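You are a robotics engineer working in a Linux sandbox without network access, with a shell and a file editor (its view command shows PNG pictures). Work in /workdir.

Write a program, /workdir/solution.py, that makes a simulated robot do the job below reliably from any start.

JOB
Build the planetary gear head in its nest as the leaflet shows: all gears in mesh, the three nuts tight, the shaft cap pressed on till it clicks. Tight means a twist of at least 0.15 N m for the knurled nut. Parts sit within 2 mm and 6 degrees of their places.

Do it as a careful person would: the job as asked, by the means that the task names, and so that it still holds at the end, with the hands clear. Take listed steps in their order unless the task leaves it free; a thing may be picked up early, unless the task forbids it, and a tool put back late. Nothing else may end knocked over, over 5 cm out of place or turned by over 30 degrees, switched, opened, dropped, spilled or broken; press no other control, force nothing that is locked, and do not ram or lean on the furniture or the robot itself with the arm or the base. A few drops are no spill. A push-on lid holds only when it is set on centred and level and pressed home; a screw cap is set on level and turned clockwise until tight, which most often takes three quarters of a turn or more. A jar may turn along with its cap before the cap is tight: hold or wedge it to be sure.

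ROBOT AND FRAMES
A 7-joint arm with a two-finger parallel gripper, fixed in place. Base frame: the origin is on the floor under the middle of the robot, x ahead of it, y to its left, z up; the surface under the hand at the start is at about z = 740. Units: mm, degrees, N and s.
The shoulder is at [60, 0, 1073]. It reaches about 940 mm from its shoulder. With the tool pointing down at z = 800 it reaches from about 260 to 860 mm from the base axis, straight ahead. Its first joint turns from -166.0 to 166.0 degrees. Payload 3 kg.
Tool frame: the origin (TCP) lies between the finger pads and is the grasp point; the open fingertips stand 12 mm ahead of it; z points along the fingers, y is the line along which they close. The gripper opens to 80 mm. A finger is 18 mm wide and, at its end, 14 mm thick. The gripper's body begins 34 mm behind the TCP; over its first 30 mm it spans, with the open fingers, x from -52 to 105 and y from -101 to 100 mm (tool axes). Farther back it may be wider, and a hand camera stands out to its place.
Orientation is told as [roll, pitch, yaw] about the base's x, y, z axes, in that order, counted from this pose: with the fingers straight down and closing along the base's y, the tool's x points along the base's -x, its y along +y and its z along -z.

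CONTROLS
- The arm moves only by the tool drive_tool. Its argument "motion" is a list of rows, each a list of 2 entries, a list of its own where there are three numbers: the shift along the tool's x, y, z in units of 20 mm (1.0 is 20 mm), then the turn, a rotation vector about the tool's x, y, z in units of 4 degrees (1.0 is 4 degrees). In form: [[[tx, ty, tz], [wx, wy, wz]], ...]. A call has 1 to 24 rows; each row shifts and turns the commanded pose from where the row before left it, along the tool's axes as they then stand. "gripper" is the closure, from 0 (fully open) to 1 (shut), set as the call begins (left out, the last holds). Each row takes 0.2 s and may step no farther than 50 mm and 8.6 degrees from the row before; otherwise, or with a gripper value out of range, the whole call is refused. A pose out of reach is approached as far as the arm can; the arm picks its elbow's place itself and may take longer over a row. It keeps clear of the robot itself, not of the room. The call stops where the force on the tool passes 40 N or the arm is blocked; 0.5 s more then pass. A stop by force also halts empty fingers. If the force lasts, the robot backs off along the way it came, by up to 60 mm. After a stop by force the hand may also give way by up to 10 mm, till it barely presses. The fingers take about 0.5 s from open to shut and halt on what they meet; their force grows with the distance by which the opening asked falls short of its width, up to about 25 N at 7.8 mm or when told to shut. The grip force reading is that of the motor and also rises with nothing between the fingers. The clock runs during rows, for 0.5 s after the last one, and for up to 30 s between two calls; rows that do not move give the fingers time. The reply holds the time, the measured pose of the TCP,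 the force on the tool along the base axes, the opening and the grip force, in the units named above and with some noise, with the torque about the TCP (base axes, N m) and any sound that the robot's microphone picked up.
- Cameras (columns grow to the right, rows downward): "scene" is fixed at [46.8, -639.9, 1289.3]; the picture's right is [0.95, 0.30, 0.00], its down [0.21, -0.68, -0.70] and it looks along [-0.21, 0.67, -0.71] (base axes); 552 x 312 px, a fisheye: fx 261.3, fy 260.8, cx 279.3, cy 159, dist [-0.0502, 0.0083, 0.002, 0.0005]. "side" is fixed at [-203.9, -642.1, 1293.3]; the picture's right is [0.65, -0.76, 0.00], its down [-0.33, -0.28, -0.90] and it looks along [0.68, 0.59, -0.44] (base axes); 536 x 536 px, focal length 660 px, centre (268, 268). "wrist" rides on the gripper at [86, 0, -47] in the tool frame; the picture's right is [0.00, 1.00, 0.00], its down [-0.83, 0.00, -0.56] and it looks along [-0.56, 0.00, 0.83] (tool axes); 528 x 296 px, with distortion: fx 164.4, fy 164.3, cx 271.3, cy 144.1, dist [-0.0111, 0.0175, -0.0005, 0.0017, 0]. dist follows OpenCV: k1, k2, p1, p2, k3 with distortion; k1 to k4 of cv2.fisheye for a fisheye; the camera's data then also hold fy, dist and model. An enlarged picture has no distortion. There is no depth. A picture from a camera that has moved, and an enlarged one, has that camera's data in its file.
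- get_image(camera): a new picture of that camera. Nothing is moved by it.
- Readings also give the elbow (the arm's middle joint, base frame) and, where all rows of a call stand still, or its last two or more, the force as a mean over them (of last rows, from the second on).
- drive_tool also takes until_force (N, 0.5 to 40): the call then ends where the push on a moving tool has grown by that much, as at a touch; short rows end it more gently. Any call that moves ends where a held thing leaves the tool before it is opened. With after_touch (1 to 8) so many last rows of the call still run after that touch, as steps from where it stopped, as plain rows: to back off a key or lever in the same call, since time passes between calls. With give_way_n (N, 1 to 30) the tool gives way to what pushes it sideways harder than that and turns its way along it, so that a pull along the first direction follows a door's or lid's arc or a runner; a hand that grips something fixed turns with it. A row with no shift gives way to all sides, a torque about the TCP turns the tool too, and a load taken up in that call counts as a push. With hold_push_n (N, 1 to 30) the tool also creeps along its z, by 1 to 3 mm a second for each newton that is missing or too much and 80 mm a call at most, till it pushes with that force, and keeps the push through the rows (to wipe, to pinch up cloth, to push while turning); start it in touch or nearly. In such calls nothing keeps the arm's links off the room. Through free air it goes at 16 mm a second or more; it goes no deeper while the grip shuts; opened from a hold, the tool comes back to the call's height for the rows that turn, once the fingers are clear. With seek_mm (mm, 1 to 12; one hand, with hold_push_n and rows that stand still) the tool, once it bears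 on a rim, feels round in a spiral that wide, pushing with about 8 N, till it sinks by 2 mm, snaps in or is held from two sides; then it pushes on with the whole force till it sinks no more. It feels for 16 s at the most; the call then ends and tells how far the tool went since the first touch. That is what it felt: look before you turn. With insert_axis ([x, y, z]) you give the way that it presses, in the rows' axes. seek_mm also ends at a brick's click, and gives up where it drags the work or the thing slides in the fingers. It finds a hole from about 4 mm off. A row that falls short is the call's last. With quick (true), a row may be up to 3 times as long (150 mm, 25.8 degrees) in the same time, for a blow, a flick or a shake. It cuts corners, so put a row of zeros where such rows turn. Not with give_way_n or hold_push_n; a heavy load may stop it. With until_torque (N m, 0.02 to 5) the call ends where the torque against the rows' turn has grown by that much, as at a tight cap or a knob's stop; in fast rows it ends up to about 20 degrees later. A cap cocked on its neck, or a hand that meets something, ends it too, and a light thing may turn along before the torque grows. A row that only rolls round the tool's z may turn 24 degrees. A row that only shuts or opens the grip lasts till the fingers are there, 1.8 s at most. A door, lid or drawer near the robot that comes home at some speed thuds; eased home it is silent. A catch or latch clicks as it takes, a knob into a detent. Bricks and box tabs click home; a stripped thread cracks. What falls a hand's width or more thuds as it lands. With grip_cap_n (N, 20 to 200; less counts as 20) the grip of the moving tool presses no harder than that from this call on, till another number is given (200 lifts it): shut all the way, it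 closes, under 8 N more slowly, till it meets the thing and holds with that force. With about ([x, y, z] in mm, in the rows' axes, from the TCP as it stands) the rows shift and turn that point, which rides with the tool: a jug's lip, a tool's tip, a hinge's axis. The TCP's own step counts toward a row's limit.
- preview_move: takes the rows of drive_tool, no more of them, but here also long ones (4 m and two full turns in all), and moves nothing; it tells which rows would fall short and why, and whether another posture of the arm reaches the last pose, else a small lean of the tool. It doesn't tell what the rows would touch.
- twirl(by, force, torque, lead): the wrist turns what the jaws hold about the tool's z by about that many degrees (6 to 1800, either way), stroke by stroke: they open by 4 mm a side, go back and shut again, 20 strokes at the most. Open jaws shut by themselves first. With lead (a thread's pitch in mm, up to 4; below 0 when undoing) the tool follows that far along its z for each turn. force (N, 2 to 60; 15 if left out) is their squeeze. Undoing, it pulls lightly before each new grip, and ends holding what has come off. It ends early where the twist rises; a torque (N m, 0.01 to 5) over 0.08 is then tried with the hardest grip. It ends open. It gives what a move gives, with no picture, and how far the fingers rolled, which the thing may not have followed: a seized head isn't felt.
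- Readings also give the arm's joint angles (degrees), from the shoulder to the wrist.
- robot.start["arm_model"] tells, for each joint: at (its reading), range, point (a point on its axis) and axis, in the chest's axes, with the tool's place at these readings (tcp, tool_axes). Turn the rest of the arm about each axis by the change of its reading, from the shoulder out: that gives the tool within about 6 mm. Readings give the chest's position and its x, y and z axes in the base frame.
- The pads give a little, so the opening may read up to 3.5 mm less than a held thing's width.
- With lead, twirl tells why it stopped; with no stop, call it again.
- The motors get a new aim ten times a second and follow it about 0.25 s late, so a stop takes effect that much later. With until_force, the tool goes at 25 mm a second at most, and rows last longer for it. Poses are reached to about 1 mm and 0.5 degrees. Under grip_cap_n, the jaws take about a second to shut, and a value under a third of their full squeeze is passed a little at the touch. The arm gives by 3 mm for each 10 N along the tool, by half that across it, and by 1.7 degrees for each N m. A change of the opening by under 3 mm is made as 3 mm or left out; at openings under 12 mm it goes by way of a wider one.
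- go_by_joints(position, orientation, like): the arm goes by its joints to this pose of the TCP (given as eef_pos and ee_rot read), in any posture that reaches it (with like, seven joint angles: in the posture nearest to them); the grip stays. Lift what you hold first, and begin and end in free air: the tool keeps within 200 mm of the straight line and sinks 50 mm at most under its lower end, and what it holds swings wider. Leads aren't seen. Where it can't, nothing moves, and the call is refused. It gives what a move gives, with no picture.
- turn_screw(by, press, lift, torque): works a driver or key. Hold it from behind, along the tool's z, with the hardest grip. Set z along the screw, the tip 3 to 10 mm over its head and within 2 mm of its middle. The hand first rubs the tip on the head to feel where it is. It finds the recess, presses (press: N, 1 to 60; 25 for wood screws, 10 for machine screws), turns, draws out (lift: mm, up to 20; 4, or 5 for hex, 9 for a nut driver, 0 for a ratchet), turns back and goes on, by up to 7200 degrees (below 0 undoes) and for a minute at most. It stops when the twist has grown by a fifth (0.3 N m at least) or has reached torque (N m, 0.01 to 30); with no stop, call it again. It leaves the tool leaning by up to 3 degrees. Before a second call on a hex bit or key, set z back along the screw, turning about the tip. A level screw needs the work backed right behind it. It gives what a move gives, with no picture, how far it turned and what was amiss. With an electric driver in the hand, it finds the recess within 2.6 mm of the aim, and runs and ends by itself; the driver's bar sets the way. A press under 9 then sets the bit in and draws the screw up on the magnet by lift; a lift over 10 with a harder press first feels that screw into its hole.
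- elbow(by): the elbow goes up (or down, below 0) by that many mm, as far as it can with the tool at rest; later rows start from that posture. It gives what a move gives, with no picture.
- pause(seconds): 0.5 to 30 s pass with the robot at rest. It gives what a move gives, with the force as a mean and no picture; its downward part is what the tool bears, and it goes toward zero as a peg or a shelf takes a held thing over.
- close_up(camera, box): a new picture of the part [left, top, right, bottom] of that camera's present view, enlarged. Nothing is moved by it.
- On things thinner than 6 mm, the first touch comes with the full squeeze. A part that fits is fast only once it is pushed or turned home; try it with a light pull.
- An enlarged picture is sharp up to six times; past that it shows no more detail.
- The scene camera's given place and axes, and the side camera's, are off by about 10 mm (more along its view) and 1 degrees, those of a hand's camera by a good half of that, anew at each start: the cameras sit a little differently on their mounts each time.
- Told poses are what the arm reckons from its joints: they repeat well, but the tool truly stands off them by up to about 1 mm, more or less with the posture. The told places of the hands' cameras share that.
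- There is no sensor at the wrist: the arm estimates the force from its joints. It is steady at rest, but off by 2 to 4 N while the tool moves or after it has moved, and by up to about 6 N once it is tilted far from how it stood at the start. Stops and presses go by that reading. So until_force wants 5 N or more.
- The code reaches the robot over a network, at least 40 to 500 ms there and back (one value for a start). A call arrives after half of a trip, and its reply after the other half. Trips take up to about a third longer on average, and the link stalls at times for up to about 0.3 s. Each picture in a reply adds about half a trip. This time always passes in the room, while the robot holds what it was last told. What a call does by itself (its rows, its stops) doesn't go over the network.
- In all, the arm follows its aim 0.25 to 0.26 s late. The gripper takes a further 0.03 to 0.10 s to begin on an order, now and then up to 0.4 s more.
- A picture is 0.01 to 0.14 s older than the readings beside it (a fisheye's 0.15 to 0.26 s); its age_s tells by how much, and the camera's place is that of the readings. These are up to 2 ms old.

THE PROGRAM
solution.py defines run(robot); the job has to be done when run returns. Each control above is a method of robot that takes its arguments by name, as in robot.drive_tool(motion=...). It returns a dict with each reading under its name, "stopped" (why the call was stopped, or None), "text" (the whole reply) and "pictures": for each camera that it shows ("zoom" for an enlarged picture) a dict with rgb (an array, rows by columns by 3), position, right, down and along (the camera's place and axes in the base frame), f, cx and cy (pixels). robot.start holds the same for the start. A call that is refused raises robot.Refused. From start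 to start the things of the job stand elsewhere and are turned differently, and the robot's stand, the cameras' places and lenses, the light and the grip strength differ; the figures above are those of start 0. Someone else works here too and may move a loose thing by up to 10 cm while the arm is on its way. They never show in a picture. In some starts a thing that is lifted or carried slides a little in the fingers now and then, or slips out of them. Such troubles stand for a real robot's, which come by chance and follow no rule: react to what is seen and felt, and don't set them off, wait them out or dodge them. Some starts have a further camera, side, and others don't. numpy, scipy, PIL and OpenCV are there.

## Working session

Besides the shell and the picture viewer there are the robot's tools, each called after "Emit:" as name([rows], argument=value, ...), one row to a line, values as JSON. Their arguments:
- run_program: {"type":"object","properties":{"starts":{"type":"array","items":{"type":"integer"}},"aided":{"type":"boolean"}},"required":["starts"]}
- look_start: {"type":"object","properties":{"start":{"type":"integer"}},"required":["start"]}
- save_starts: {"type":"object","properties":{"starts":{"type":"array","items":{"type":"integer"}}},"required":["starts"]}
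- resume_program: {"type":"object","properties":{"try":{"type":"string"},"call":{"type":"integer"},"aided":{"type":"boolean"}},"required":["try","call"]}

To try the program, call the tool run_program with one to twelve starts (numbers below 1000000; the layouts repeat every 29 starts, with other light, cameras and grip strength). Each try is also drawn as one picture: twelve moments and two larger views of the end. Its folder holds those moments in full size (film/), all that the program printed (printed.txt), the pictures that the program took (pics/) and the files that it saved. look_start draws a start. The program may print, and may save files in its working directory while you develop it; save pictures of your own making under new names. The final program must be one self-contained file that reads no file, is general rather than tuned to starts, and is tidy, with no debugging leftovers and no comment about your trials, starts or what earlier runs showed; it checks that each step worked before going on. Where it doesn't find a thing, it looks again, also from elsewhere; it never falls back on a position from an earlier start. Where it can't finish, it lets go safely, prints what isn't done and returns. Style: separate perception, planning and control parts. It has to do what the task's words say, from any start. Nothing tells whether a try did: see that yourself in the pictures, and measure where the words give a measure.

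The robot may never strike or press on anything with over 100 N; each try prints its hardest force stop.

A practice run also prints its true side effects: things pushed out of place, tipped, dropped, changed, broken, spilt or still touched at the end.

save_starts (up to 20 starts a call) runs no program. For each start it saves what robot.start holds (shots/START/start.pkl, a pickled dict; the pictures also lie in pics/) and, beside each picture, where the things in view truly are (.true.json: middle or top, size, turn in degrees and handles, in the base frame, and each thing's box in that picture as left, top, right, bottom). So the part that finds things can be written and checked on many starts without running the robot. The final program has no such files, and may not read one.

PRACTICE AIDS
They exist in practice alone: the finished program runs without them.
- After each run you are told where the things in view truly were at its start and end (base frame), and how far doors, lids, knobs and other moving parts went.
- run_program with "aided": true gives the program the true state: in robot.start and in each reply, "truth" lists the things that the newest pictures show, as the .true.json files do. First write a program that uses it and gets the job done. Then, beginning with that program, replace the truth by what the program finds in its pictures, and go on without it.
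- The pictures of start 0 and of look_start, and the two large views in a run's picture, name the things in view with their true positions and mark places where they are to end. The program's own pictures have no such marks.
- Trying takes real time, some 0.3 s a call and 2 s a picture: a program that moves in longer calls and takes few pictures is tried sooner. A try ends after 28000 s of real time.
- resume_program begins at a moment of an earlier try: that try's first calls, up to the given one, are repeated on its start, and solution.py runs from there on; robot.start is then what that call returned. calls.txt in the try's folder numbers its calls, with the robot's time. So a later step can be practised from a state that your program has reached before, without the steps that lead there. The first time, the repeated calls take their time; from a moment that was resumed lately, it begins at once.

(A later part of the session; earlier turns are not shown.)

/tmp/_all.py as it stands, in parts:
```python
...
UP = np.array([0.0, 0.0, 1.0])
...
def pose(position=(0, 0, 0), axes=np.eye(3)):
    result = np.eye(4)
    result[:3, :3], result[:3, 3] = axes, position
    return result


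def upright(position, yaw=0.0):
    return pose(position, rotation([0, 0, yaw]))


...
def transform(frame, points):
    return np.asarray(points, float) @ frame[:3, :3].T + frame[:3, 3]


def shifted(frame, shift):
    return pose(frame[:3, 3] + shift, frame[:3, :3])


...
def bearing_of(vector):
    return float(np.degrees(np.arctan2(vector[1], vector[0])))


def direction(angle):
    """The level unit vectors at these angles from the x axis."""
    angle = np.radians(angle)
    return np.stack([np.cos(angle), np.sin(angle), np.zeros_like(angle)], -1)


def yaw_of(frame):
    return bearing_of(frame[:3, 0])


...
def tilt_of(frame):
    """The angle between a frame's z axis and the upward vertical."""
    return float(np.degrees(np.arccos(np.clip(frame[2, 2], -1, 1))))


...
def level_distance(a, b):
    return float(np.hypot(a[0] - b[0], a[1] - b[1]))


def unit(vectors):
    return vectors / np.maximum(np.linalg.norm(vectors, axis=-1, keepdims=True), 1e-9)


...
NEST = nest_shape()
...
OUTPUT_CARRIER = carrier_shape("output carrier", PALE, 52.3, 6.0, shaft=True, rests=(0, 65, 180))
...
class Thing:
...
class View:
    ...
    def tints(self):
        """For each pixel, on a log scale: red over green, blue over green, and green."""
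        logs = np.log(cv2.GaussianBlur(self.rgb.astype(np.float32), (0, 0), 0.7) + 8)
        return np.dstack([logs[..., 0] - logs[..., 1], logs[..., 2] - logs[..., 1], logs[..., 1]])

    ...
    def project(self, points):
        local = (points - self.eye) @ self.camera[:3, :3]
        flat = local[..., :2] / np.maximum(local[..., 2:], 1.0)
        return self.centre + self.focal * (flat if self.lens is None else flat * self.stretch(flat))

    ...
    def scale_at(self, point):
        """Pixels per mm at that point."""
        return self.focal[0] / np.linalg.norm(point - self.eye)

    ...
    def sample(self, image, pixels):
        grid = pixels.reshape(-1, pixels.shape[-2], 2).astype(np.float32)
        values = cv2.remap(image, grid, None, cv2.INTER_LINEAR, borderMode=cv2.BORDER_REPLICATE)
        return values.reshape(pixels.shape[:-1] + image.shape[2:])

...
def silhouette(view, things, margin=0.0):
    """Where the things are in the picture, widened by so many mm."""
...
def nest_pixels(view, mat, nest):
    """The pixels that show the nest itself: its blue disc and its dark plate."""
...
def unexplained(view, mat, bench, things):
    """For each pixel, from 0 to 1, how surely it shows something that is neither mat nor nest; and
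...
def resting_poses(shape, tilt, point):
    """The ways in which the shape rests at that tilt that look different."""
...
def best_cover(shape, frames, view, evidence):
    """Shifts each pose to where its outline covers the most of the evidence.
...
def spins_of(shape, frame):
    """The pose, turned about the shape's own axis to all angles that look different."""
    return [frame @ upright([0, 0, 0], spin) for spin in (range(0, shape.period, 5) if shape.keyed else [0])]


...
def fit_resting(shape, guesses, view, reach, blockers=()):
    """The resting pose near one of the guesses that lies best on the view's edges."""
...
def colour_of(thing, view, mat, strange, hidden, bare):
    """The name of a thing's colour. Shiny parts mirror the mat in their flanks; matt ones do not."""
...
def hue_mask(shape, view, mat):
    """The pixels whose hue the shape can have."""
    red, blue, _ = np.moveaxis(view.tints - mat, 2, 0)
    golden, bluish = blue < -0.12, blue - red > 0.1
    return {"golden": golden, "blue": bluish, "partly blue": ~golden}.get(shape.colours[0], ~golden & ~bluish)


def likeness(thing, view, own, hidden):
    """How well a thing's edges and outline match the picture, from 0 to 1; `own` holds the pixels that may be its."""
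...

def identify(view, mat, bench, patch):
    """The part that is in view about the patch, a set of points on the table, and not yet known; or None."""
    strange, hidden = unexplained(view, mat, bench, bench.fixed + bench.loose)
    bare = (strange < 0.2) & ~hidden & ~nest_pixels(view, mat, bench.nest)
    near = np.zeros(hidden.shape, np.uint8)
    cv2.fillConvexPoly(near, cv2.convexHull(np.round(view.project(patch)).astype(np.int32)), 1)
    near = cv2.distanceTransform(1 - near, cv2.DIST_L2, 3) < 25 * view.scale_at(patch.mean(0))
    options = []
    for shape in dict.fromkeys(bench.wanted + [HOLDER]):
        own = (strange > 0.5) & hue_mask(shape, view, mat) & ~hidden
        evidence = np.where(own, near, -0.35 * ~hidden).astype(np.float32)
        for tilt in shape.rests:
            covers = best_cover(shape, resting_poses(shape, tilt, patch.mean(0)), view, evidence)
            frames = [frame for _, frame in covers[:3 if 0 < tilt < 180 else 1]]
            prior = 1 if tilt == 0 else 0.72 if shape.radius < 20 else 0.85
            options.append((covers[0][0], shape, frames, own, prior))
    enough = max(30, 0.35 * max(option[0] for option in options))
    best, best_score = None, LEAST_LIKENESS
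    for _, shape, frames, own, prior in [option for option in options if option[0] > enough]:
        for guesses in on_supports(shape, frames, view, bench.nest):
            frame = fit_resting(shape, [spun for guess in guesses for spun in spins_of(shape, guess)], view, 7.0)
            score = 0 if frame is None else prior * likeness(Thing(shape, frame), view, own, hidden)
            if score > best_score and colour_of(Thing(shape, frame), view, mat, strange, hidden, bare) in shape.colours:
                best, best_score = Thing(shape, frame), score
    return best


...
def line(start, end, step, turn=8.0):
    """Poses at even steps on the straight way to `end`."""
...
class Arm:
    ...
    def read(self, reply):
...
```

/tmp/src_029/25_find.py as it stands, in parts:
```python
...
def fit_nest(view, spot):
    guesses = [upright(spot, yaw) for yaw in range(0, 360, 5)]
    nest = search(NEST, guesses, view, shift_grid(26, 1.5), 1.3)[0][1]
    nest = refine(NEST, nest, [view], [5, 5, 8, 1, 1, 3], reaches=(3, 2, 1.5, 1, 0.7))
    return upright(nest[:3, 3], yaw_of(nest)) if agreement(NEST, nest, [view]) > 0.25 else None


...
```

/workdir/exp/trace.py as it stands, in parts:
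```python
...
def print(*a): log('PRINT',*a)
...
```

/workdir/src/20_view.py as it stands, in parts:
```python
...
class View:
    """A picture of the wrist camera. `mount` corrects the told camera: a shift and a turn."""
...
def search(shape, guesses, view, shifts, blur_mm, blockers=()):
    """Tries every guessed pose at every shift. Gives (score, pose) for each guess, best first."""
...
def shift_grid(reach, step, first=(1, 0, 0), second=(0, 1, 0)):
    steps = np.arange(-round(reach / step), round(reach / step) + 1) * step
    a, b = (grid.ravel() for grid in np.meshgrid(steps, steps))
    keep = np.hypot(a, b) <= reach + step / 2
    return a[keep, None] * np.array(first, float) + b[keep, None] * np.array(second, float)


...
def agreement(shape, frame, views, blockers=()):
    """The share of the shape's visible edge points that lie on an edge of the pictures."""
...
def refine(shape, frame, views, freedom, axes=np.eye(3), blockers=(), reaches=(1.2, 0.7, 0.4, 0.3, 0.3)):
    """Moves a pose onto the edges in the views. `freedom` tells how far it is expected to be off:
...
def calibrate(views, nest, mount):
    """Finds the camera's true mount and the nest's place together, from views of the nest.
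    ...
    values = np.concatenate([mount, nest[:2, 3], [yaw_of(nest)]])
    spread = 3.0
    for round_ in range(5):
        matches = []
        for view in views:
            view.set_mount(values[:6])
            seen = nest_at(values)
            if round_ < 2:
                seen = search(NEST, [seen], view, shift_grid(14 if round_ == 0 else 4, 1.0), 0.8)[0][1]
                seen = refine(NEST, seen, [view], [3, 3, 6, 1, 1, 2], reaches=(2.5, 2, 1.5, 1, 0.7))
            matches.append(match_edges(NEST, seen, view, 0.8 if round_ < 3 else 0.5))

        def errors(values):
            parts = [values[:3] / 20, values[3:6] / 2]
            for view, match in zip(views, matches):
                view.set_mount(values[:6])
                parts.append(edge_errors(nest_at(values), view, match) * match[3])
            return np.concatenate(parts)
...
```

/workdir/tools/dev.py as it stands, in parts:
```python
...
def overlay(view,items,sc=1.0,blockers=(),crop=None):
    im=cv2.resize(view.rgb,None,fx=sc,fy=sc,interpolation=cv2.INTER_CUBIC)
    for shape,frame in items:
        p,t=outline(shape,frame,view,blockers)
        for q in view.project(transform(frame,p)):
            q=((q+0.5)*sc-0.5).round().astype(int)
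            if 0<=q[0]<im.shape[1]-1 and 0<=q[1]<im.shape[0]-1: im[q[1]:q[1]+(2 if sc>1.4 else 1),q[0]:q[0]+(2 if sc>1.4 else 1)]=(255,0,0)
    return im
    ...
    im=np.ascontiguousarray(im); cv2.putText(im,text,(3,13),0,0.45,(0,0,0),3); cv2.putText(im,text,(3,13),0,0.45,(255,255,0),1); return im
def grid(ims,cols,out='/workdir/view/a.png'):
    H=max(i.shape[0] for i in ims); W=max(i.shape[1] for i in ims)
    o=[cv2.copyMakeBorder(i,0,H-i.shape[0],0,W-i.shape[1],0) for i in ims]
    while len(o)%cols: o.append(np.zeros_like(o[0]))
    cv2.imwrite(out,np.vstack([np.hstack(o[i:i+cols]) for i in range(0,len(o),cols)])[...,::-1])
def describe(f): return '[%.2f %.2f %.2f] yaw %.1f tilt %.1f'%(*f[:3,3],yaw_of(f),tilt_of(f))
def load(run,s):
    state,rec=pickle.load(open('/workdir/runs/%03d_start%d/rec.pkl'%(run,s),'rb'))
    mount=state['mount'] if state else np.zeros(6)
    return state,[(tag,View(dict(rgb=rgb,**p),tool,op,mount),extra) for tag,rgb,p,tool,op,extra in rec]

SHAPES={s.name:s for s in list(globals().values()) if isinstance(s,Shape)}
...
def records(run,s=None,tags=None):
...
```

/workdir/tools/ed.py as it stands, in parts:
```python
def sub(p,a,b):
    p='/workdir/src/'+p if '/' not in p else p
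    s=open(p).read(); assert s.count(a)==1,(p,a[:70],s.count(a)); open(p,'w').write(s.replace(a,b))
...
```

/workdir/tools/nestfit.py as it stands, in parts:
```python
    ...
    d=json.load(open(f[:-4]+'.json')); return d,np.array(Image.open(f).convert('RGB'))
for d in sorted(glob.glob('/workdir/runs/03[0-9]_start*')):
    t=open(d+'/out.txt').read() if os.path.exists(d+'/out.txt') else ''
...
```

```bash
cd /workdir; cp -r src old/src_d; cat > /tmp/e.py <<'E'
exec(open('/workdir/tools/ed.py').read())
sub('25_find.py','''    guesses = [upright(spot, yaw) for yaw in range(0, 360, 5)]
    nest = search(NEST, guesses, view, shift_grid(26, 1.5), 1.3)[0][1]
    nest = refine(NEST, nest, [view], [5, 5, 8, 1, 1, 3], reaches=(3, 2, 1.5, 1, 0.7))
    return upright(nest[:3, 3], yaw_of(nest)) if agreement(NEST, nest, [view]) > 0.25 else None
''','''    """The pose of the nest near that spot, or None. The camera may be well off along its line of sight."""
    guesses = [upright(spot + nearer * unit(view.eye - spot), yaw)
               for yaw, nearer in product(range(0, 360, 5), range(-26, 27, 13))]
    fits = [refine(NEST, nest, [view], [5, 5, 8, 1, 1, 3], reaches=(3, 2, 1.5, 1, 0.7))
            for _, nest in search(NEST, guesses, view, shift_grid(28, 2.0), 1.5)[:6]]
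    nest = max(fits, key=lambda fit: agreement(NEST, fit, [view]), default=None)
    if nest is None or agreement(NEST, nest, [view]) < 0.45:
        return None
    along = view.camera[:3, 2]
    return upright(nest[:3, 3] + along * (spot[2] - nest[2, 3]) / along[2], yaw_of(nest))
''')
sub('20_view.py','''                seen = search(NEST, [seen], view, shift_grid(14 if round_ == 0 else 4, 1.0), 0.8)[0][1]
''','''                reach, depths = (18, range(-30, 31, 5)) if round_ == 0 else (4, [0])
                guesses = [shifted(seen, depth * view.camera[:3, 2]) for depth in depths]
                seen = search(NEST, guesses, view, shift_grid(reach, 1.0), 0.8)[0][1]
''')
E
cat tools/ed.py; python3 /tmp/e.py; cat > /tmp/c.py <<'E'
exec(open('/workdir/tools/dev.py').read())
from PIL import Image
import re
for d in sorted(glob.glob('/workdir/runs/03[6-8]_start*')):
    m=re.search(r'cal \[(.*?)\] \[(\S+) (\S+) (\S+)\] yaw (\S+)',open(d+'/out.txt').read()); spot=np.array([float(m[2]),float(m[3]),740.])+[6,-8,0]
    f=sorted(glob.glob(d+'/pics/*_zoom.png'))[0]; j=json.load(open(f[:-4]+'.json')); v=View(dict(rgb=np.array(Image.open(f).convert('RGB')),**j),pose([0,0,3000]),80,np.zeros(6))
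    t0=time.time(); n=fit_nest(v,spot); t1=time.time()
    r=next(records(int(d.split('/')[-1][:3]),int(d.split('start')[-1]),['cal']))
    mount,nest=calibrate(r.views,n,np.zeros(6))
    print(d[-12:],describe(n),'| %.1fs %.1fs'%(t1-t0,time.time()-t1),mount,describe(nest),'%.2f'%agreement(NEST,nest,r.views),'was',m[1],flush=True)
E
python3 /tmp/c.py
```

```text
def sub(p,a,b):
    p='/workdir/src/'+p if '/' not in p else p
    s=open(p).read(); assert s.count(a)==1,(p,a[:70],s.count(a)); open(p,'w').write(s.replace(a,b))
def between(p,a,b,new):
    p='/workdir/src/'+p if '/' not in p else p
    s=open(p).read(); assert s.count(a)==1,(p,a,s.count(a)); i=s.index(a); j=s.index(b,i) if b else len(s); open(p,'w').write(s[:i]+new+s[j:])
/036_start64 [360.74 358.51 740.00] yaw 44.1 tilt 0.0 | 6.5s 3.0s [ 1.44  7.59 -2.75  0.54  0.26 -0.73] [361.37 359.77 740.00] yaw 44.9 tilt 0.0 0.94 was  1.44  7.59 -2.75  0.54  0.26 -0.73
/036_start67 [360.51 428.77 740.00] yaw 44.6 tilt 0.0 | 6.4s 2.9s [  0.56  -0.07 -16.28  -0.19   0.18  -0.35] [360.60 431.27 740.00] yaw 45.0 tilt 0.0 0.93 was   0.56  -0.07 -16.28  -0.19   0.17  -0.35
/036_start72 [291.61 430.03 740.00] yaw 45.4 tilt 0.0 | 6.9s 2.9s [ 5.25 -0.72  7.72 -0.13 -0.71  0.34] [291.01 431.63 740.00] yaw 44.7 tilt 0.0 0.95 was  5.25 -0.72  7.72 -0.13 -0.71  0.34
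/036_start77 [388.72 315.48 740.00] yaw 45.2 tilt 0.0 | 6.1s 2.8s [  5.36   5.73 -12.34   0.11   0.15   0.56] [395.95 325.07 740.00] yaw 45.0 tilt 0.0 0.96 was   5.36   5.73 -12.34   0.11   0.15   0.56
s/037_start0 [461.14 96.31 740.00] yaw 0.0 tilt 0.0 | 6.9s 3.0s [ 2.66 -2.08 -2.43 -0.27  0.02  0.05] [461.13 99.12 740.00] yaw 0.0 tilt 0.0 0.95 was  2.67 -2.09 -2.43 -0.27  0.02  0.05
/037_start21 [555.28 -4.30 740.00] yaw 0.4 tilt 0.0 | 4.7s 2.8s [ 6.7  -3.66 -5.9  -0.13 -0.11  0.33] [560.22 0.42 740.00] yaw 0.1 tilt 0.0 0.94 was  6.71 -3.66 -5.9  -0.13 -0.11  0.33
s/037_start3 [352.82 351.90 740.00] yaw 45.0 tilt 0.0 | 6.1s 2.8s [ 2.16  2.11 -1.57 -0.9   0.19  0.33] [361.35 360.72 740.00] yaw 44.9 tilt 0.0 0.95 was  2.16  2.11 -1.57 -0.9   0.19  0.33
/037_start60 [457.67 5.68 740.00] yaw 0.6 tilt 0.0 | 6.8s 2.9s [-3.92  2.31  2.13  0.04 -0.29  0.36] [460.24 0.59 740.00] yaw 0.1 tilt 0.0 0.96 was -3.92  2.31  2.13  0.04 -0.29  0.36
/037_start62 [397.36 395.43 740.00] yaw 44.7 tilt 0.0 | 5.8s 3.0s [-2.29  0.39  6.77  0.28  0.3   0.07] [395.65 395.34 740.00] yaw 44.9 tilt 0.0 0.83 was -2.29  0.39  6.78  0.29  0.3   0.07
/037_start63 [437.64 -288.35 740.00] yaw -45.2 tilt 0.0 | 6.0s 3.0s [ 0.19 -4.4  -2.62  0.23 -0.1  -0.17] [431.02 -289.57 740.00] yaw -45.1 tilt 0.0 0.87 was  0.18 -4.39 -2.62  0.23 -0.1  -0.17
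/037_start69 [391.11 461.97 740.00] yaw 44.7 tilt 0.0 | 6.3s 3.0s [-0.82  8.3  -1.85  0.4   0.01 -0.59] [395.69 466.60 740.00] yaw 45.1 tilt 0.0 0.95 was -0.82  8.3  -1.85  0.4   0.01 -0.59
s/037_start7 [511.54 0.16 740.00] yaw -0.1 tilt 0.0 | 6.0s 3.0s [-4.06  0.95 12.7   0.5   0.51  0.15] [510.55 0.07 740.00] yaw 0.1 tilt 0.0 0.96 was -4.05  0.95 12.7   0.5   0.51  0.15
038_start100 [457.96 53.01 740.00] yaw 0.1 tilt 0.0 | 6.7s 2.9s [-1.47  1.21 14.95  0.3  -0.15 -0.17] [459.47 50.68 740.00] yaw 0.1 tilt 0.0 0.95 was -1.47  1.22 14.95  0.3  -0.14 -0.17
038_start102 [395.90 466.82 740.00] yaw 44.5 tilt 0.0 | 5.8s 2.9s [ -2.44   4.27 -12.61   0.44   0.41  -0.11] [396.52 466.82 740.00] yaw 45.0 tilt 0.0 0.82 was  -2.45   4.26 -12.61   0.44   0.41  -0.11
038_start104 [453.21 48.08 740.00] yaw 0.4 tilt 0.0 | 6.9s 3.0s [ 1.67  4.35 -2.11 -0.21 -0.23  0.29] [459.86 49.41 740.00] yaw -0.0 tilt 0.0 0.94 was  1.66  4.35 -2.11 -0.21 -0.23  0.29
038_start107 [555.39 99.83 740.00] yaw 0.0 tilt 0.0 | 6.3s 3.0s [-4.67  1.98  3.06 -0.22  0.34  0.2 ] [560.14 99.78 740.00] yaw 0.1 tilt 0.0 0.95 was -4.67  1.98  3.06 -0.22  0.34  0.2 
038_start110 [513.18 -1.10 740.00] yaw -0.1 tilt 0.0 | 6.6s 3.1s [ 1.44 -1.38  5.35  0.03  0.15 -0.12] [510.66 0.24 740.00] yaw 0.1 tilt 0.0 0.88 was  1.44 -1.38  5.35  0.03  0.15 -0.12
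038_start115 [364.20 362.94 740.00] yaw 45.5 tilt 0.0 | 7.0s 3.1s [-0.02 -7.08  6.7  -0.47 -0.06  0.58] [360.61 361.45 740.00] yaw 45.0 tilt 0.0 0.95 was -0.02 -7.09  6.7  -0.47 -0.06  0.58
/038_start88 [327.76 394.31 740.00] yaw 45.4 tilt 0.0 | 6.9s 2.9s [ 2.2   3.07 -8.38  0.1  -0.    0.37] [326.00 396.70 740.00] yaw 45.1 tilt 0.0 0.92 was  2.19  3.06 -8.38  0.09 -0.    0.37
/038_start89 [460.11 -0.65 740.00] yaw 0.8 tilt 0.0 | 6.9s 3.1s [ 1.01  0.2  -0.2  -0.15 -0.23  0.64] [460.21 0.28 740.00] yaw 0.2 tilt 0.0 0.95 was  1.02  0.2  -0.2  -0.15 -0.24  0.64
/038_start91 [403.23 396.44 740.00] yaw 45.3 tilt 0.0 | 6.3s 1.6s [ 2.31 -5.08 15.19  0.35 -0.02  0.26] [395.38 396.66 740.00] yaw 45.0 tilt 0.0 0.80 was  -4.34 -12.42   7.65  -1.88   0.49   1.57
/038_start92 [436.07 -290.89 740.00] yaw -45.4 tilt 0.0 | 5.2s 3.0s [ 2.23 -7.08  0.86 -0.24  0.22 -0.31] [431.02 -289.07 740.00] yaw -45.0 tilt 0.0 0.95 was  2.23 -7.08  0.86 -0.24  0.22 -0.3 
/038_start95 [327.40 396.64 740.00] yaw 44.7 tilt 0.0 | 6.7s 3.0s [-3.78 -5.6   4.91 -0.55  0.73  0.2 ] [325.38 396.41 740.00] yaw 44.9 tilt 0.0 0.95 was -3.78 -5.6   4.91 -0.55  0.73  0.2 
/038_start99 [455.15 -0.44 740.00] yaw 0.4 tilt 0.0 | 7.1s 2.9s [-2.76  5.34  7.88  0.16  0.34  0.72] [460.16 0.75 740.00] yaw 0.0 tilt 0.0 0.94 was -2.76  5.34  7.88  0.16  0.34  0.72
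```

```bash
cd /workdir; diff -q src old/src_d; cat > tools/planets.py <<'E'
exec(open('/workdir/tools/dev.py').read())
def truth(s):
    out=[]
    for f in glob.glob('/workdir/shots/%d/pics/*.true.json'%(s%29)):
        out+=[(t['name'],np.array(t['centre'])) for t in json.load(open(f))['things'] if 'planet' in t['name']]
    return out
rows=[]
for d in sorted(glob.glob('/workdir/runs/03[0-9]_start*')):
    run,s=int(d.split('/')[-1][:3]),int(d.split('start')[-1])
    if not os.path.exists(d+'/rec.pkl') or run in(32,33,34,35): continue
    T=truth(s)
    for r in records(run,s,['identify']):
        res=r.extra[1]
        if not res or 'planet' not in res[0]: continue
        th=Thing(SHAPES[res[0]],res[1]); v=r.views[0]
        near=[n for n,p in T if level_distance(p,th.middle)<8]
        name=near[0] if near else '?'
        strange,hidden=unexplained(v,r.mat,r.bench,r.bench.fixed+[t for t in r.bench.loose if level_distance(t.middle,th.middle)>10])
        bare=(strange<0.2)&~hidden&~nest_pixels(v,r.mat,r.bench.nest)
        within=silhouette(v,[th])&~hidden
        ar=silhouette(v,[th],14.0)&~silhouette(v,[th],4.0)&bare
        if within.sum()<20 or not ar.any(): continue
        t=v.tints-np.median(v.tints[ar],0)
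        low,high=np.percentile(t[within][:,0],[15,75]); slant=np.degrees(np.arccos(unit(v.eye-th.middle)[2]))
        face=transform(th.frame,np.concatenate([rr*direction(np.arange(0,360,10))+12*UP for rr in (5.5,6.5,7.5)]))
        fv=v.sample(t.astype(np.float32),v.project(face)[None])[0]; raw=v.sample(v.rgb,v.project(face)[None])[0]
        lum=t[...,2]+t[...,0]*0.5
        rows.append((run,s,r.shot,name[:5],res[0][:5],slant,tilt_of(th.frame),low/high-(0.55+0.0035*slant),np.median(fv[:,2]),np.median(fv[:,0]),np.median(raw[:,1]),np.median(fv[:,1]),*np.percentile(lum[within],[15,50,85]),v.scale_at(th.middle)))
pickle.dump(rows,open('/tmp/planets.pkl','wb')); print(len(rows))
import matplotlib; matplotlib.use('Agg'); import matplotlib.pyplot as P
f,a=P.subplots(2,3,figsize=(16,9))
for r in rows:
    c={'steel':'r','nylon':'b'}.get(r[3]) or {'steel':'orange','nylon':'c'}[r[4]]; m='o' if r[6]<10 else 'x'
    for ax,(i,j) in zip(a.ravel(),((7,8),(5,7),(5,8),(7,12),(7,13),(10,8))): ax.plot(r[i],r[j],m,color=c,ms=4); ax.set_title('%d vs %d'%(i,j))
f.savefig('/workdir/view/a.png',dpi=90)
E
python3 tools/planets.py
```

```text
Files src/20_view.py and old/src_d/20_view.py differ
Files src/25_find.py and old/src_d/25_find.py differ
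402Traceback (most recent call last):
  File "/workdir/tools/planets.py", line 30, in <module>
    import matplotlib; matplotlib.use('Agg'); import matplotlib.pyplot as P
    ^^^^^^^^^^^^^^^^^
ModuleNotFoundError: No module named 'matplotlib'
```

```bash
cd /workdir; cat > tools/plot.py <<'E'
import cv2,numpy as np
def scatter(series,title,W=520,H=400):
    im=np.full((H,W,3),255,np.uint8); P=np.concatenate([np.array(p).reshape(-1,2) for p,_,_ in series]); lo,hi=P.min(0),P.max(0); d=(hi-lo)*0.05; lo,hi=lo-d,hi+d
    f=lambda p:(int(40+(p[0]-lo[0])/(hi[0]-lo[0])*(W-50)),int(H-25-(p[1]-lo[1])/(hi[1]-lo[1])*(H-45)))
    for x in np.linspace(lo[0]+d[0],hi[0]-d[0],6): cv2.putText(im,'%.2f'%x,(f((x,lo[1]))[0]-15,H-8),0,0.38,(0,0,0),1); cv2.line(im,f((x,lo[1])),f((x,hi[1])),(230,230,230))
    for y in np.linspace(lo[1]+d[1],hi[1]-d[1],6): cv2.putText(im,'%.2f'%y,(0,f((lo[0],y))[1]+4),0,0.38,(0,0,0),1); cv2.line(im,f((lo[0],y)),f((hi[0],y)),(230,230,230))
    for p,c,r in series:
        for q in p: cv2.circle(im,f(q),r,c,-1 if r<4 else 1)
    cv2.putText(im,title,(45,14),0,0.5,(0,0,0),1); return im
E
cat > /tmp/p.py <<'E'
import pickle; exec(open('/workdir/tools/plot.py').read())
rows=pickle.load(open('/tmp/planets.pkl','rb'))
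ims=[]
for (i,j),t in zip(((7,8),(5,7),(5,8),(7,12),(7,13),(7,11)),('ratio/face','slant/ratio','slant/face','ratio/lum15','ratio/lum50','ratio/faceblue')):
    S=[([(r[i],r[j]) for r in rows if r[3]==n and (r[6]<10)==up],c,2 if up else 5) for n,c in(('steel',(0,0,255)),('nylon',(255,0,0))) for up in (True,False)]
    S+=[([(r[i],r[j]) for r in rows if r[3]=='?' and r[4]==n and (r[6]<10)==up],c,2 if up else 5) for n,c in(('steel',(0,160,255)),('nylon',(200,200,0))) for up in (True,False)]
    ims.append(scatter([s for s in S if s[0]],t))
cv2.imwrite('/workdir/view/a.png',np.vstack([np.hstack(ims[:3]),np.hstack(ims[3:])]))
for r in rows:
    if r[3] not in('?',r[4]) or abs(r[7])<0.05: print(r[:5],np.round(r[5:],2))
E
python3 /tmp/p.py
```

```text
(38, 99, 1, 'steel', 'nylon') [ 11.27   0.     0.     0.43   0.44 162.     0.17  -0.33   0.62   0.65
   2.45]
(38, 99, 53, 'steel', 'steel') [ 2.34e+00  0.00e+00 -3.00e-02  2.90e-01  4.50e-01  1.55e+02  1.80e-01
 -4.50e-01  5.00e-01  5.30e-01  5.16e+00]
```

View /workdir/view/a.png

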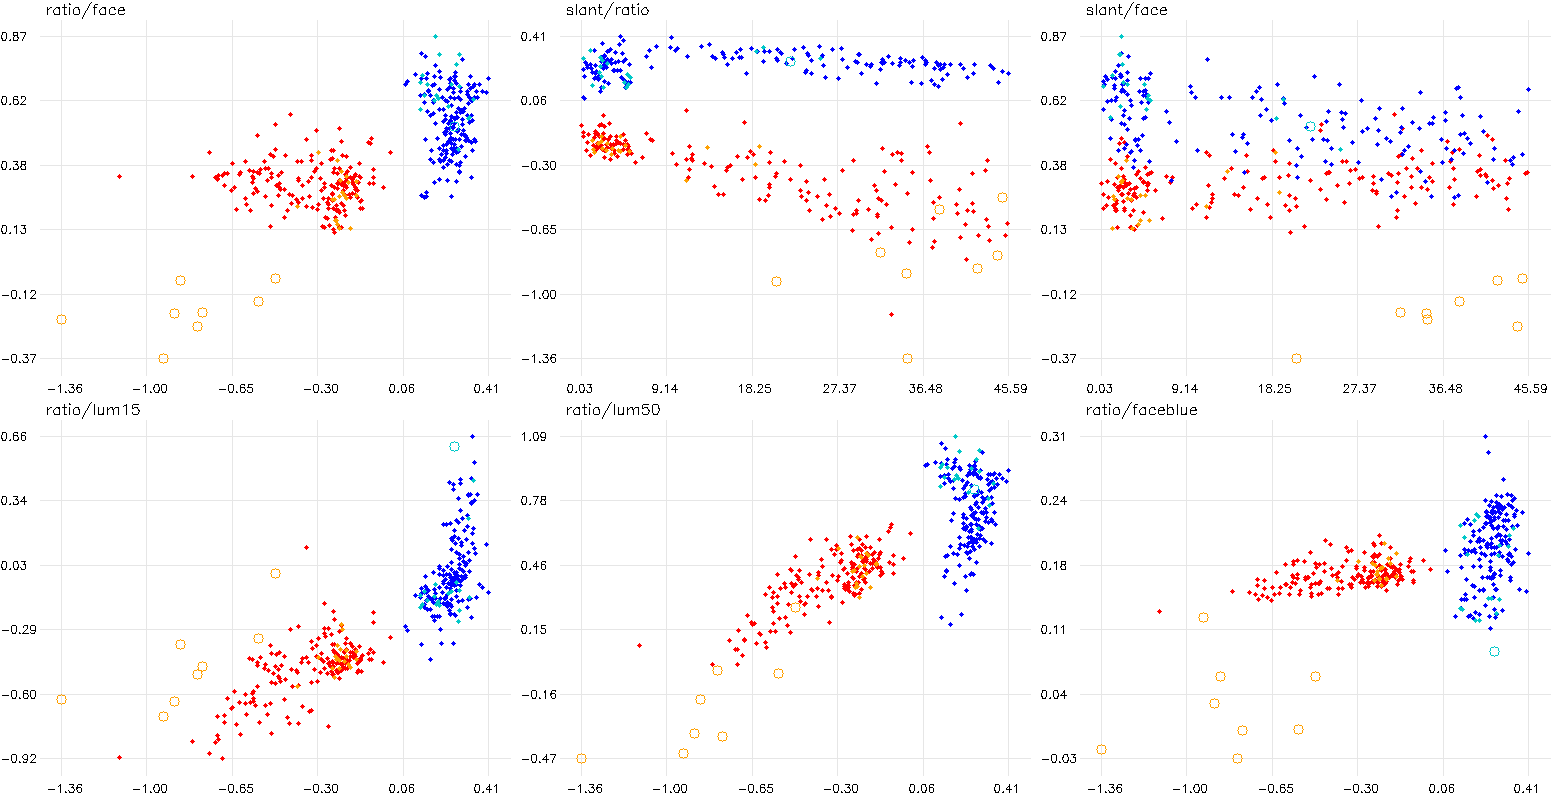

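```bash
cd /workdir; cat > /tmp/m.py <<'E'
exec(open('/workdir/tools/dev.py').read())
T=None; ims=[]; n=0
for r in records(38,95,['identify']):
    res=r.extra[1]; patch=r.extra[0]
    if level_distance(patch.mean(0),[355,538])>45: continue
    if res and res[0]=='output carrier' and T is None: T=Thing(OUTPUT_CARRIER,res[1])
    if T is None: print('early',res and res[0]); continue
    v,b,mat=r.views[0],r.bench,r.mat
    strange,hidden=unexplained(v,mat,b,b.fixed+b.loose); own=(strange>0.5)&hue_mask(OUTPUT_CARRIER,v,mat)&~hidden
    f=fit_resting(OUTPUT_CARRIER,spins_of(OUTPUT_CARRIER,T.frame),v,7.0); th=Thing(OUTPUT_CARRIER,f)
    near=np.zeros(hidden.shape,np.uint8); cv2.fillConvexPoly(near,cv2.convexHull(np.round(v.project(patch)).astype(np.int32)),1); near=cv2.distanceTransform(1-near,cv2.DIST_L2,3)<25*v.scale_at(patch.mean(0))
    ev=np.where(own,near,-0.35*~hidden).astype(np.float32)
    cov=best_cover(OUTPUT_CARRIER,resting_poses(OUTPUT_CARRIER,65,patch.mean(0)),v,ev)
    bare=(strange<0.2)&~hidden
    print(r.shot,res and res[0],'true: agree %.2f like %.2f'%(agreement(OUTPUT_CARRIER,f,[v]),likeness(th,v,own,hidden)),colour_of(th,v,mat,strange,hidden,bare),'axis %d'%bearing_of(f[:3,2]),[(int(c),int(bearing_of(g[:3,2])),int(level_distance(Thing(OUTPUT_CARRIER,g).middle,th.middle))) for c,g in cov[:4]])
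    im=overlay(v,[(OUTPUT_CARRIER,f)]); im[own]=(im[own]*0.5+[0,0,127]).astype(np.uint8); im[hidden]//=3; ims.append(im); n+=1
    if n>=12: break
grid(ims,3)
E
python3 /tmp/m.py
```

```text
1 output carrier true: agree 0.72 like 0.70 matt axis -37 [(3822, -45, 1), (3770, -30, 3), (3622, -59, 6), (3599, -75, 6)]
17 None true: agree 0.61 like 0.54 shiny axis -37 [(9988, -30, 5), (9133, -45, 1), (8270, -150, 10), (7995, -165, 13)]
19 None true: agree 0.62 like 0.53 shiny axis -37 [(9696, -30, 2), (8631, -45, 2), (7477, -150, 10), (7396, 90, 4)]
23 None true: agree 0.77 like 0.61 matt axis -37 [(8030, -45, 3), (7941, -30, 3), (7883, -135, 20), (7745, -105, 12)]
27 input pinion true: agree 0.58 like 0.38 matt axis -37 [(4566, -30, 15), (4285, -14, 13), (3952, -45, 9), (3763, 0, 11)]
33 None true: agree 0.55 like 0.49 shiny axis -37 [(4280, -30, 4), (4090, -45, 8), (3794, -14, 4), (3617, -59, 8)]
38 None true: agree 0.77 like 0.76 matt axis -37 [(17698, -45, 2), (17662, -30, 1), (16761, -59, 6), (16651, -120, 16)]
45 None true: agree 0.61 like 0.55 shiny axis -37 [(6345, -30, 2), (5852, -45, 2), (5001, -59, 1), (4594, -165, 26)]
47 None true: agree 0.72 like 0.63 shiny axis -37 [(9378, -45, 7), (9136, -30, 5), (8639, -59, 5), (8438, -150, 12)]
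49 None true: agree 0.72 like 0.69 shiny axis -37 [(14001, -30, 3), (13682, -45, 3), (12571, -59, 8), (11980, -150, 20)]
63 output carrier true: agree 0.83 like 0.82 matt axis -37 [(21754, -30, 2), (21674, -45, 2), (21322, -14, 5), (20964, 0, 9)]
65 None true: agree 0.62 like 0.55 shiny axis -37 [(9530, -30, 5), (8785, -45, 2), (7672, -150, 13), (7530, -165, 19)]
```

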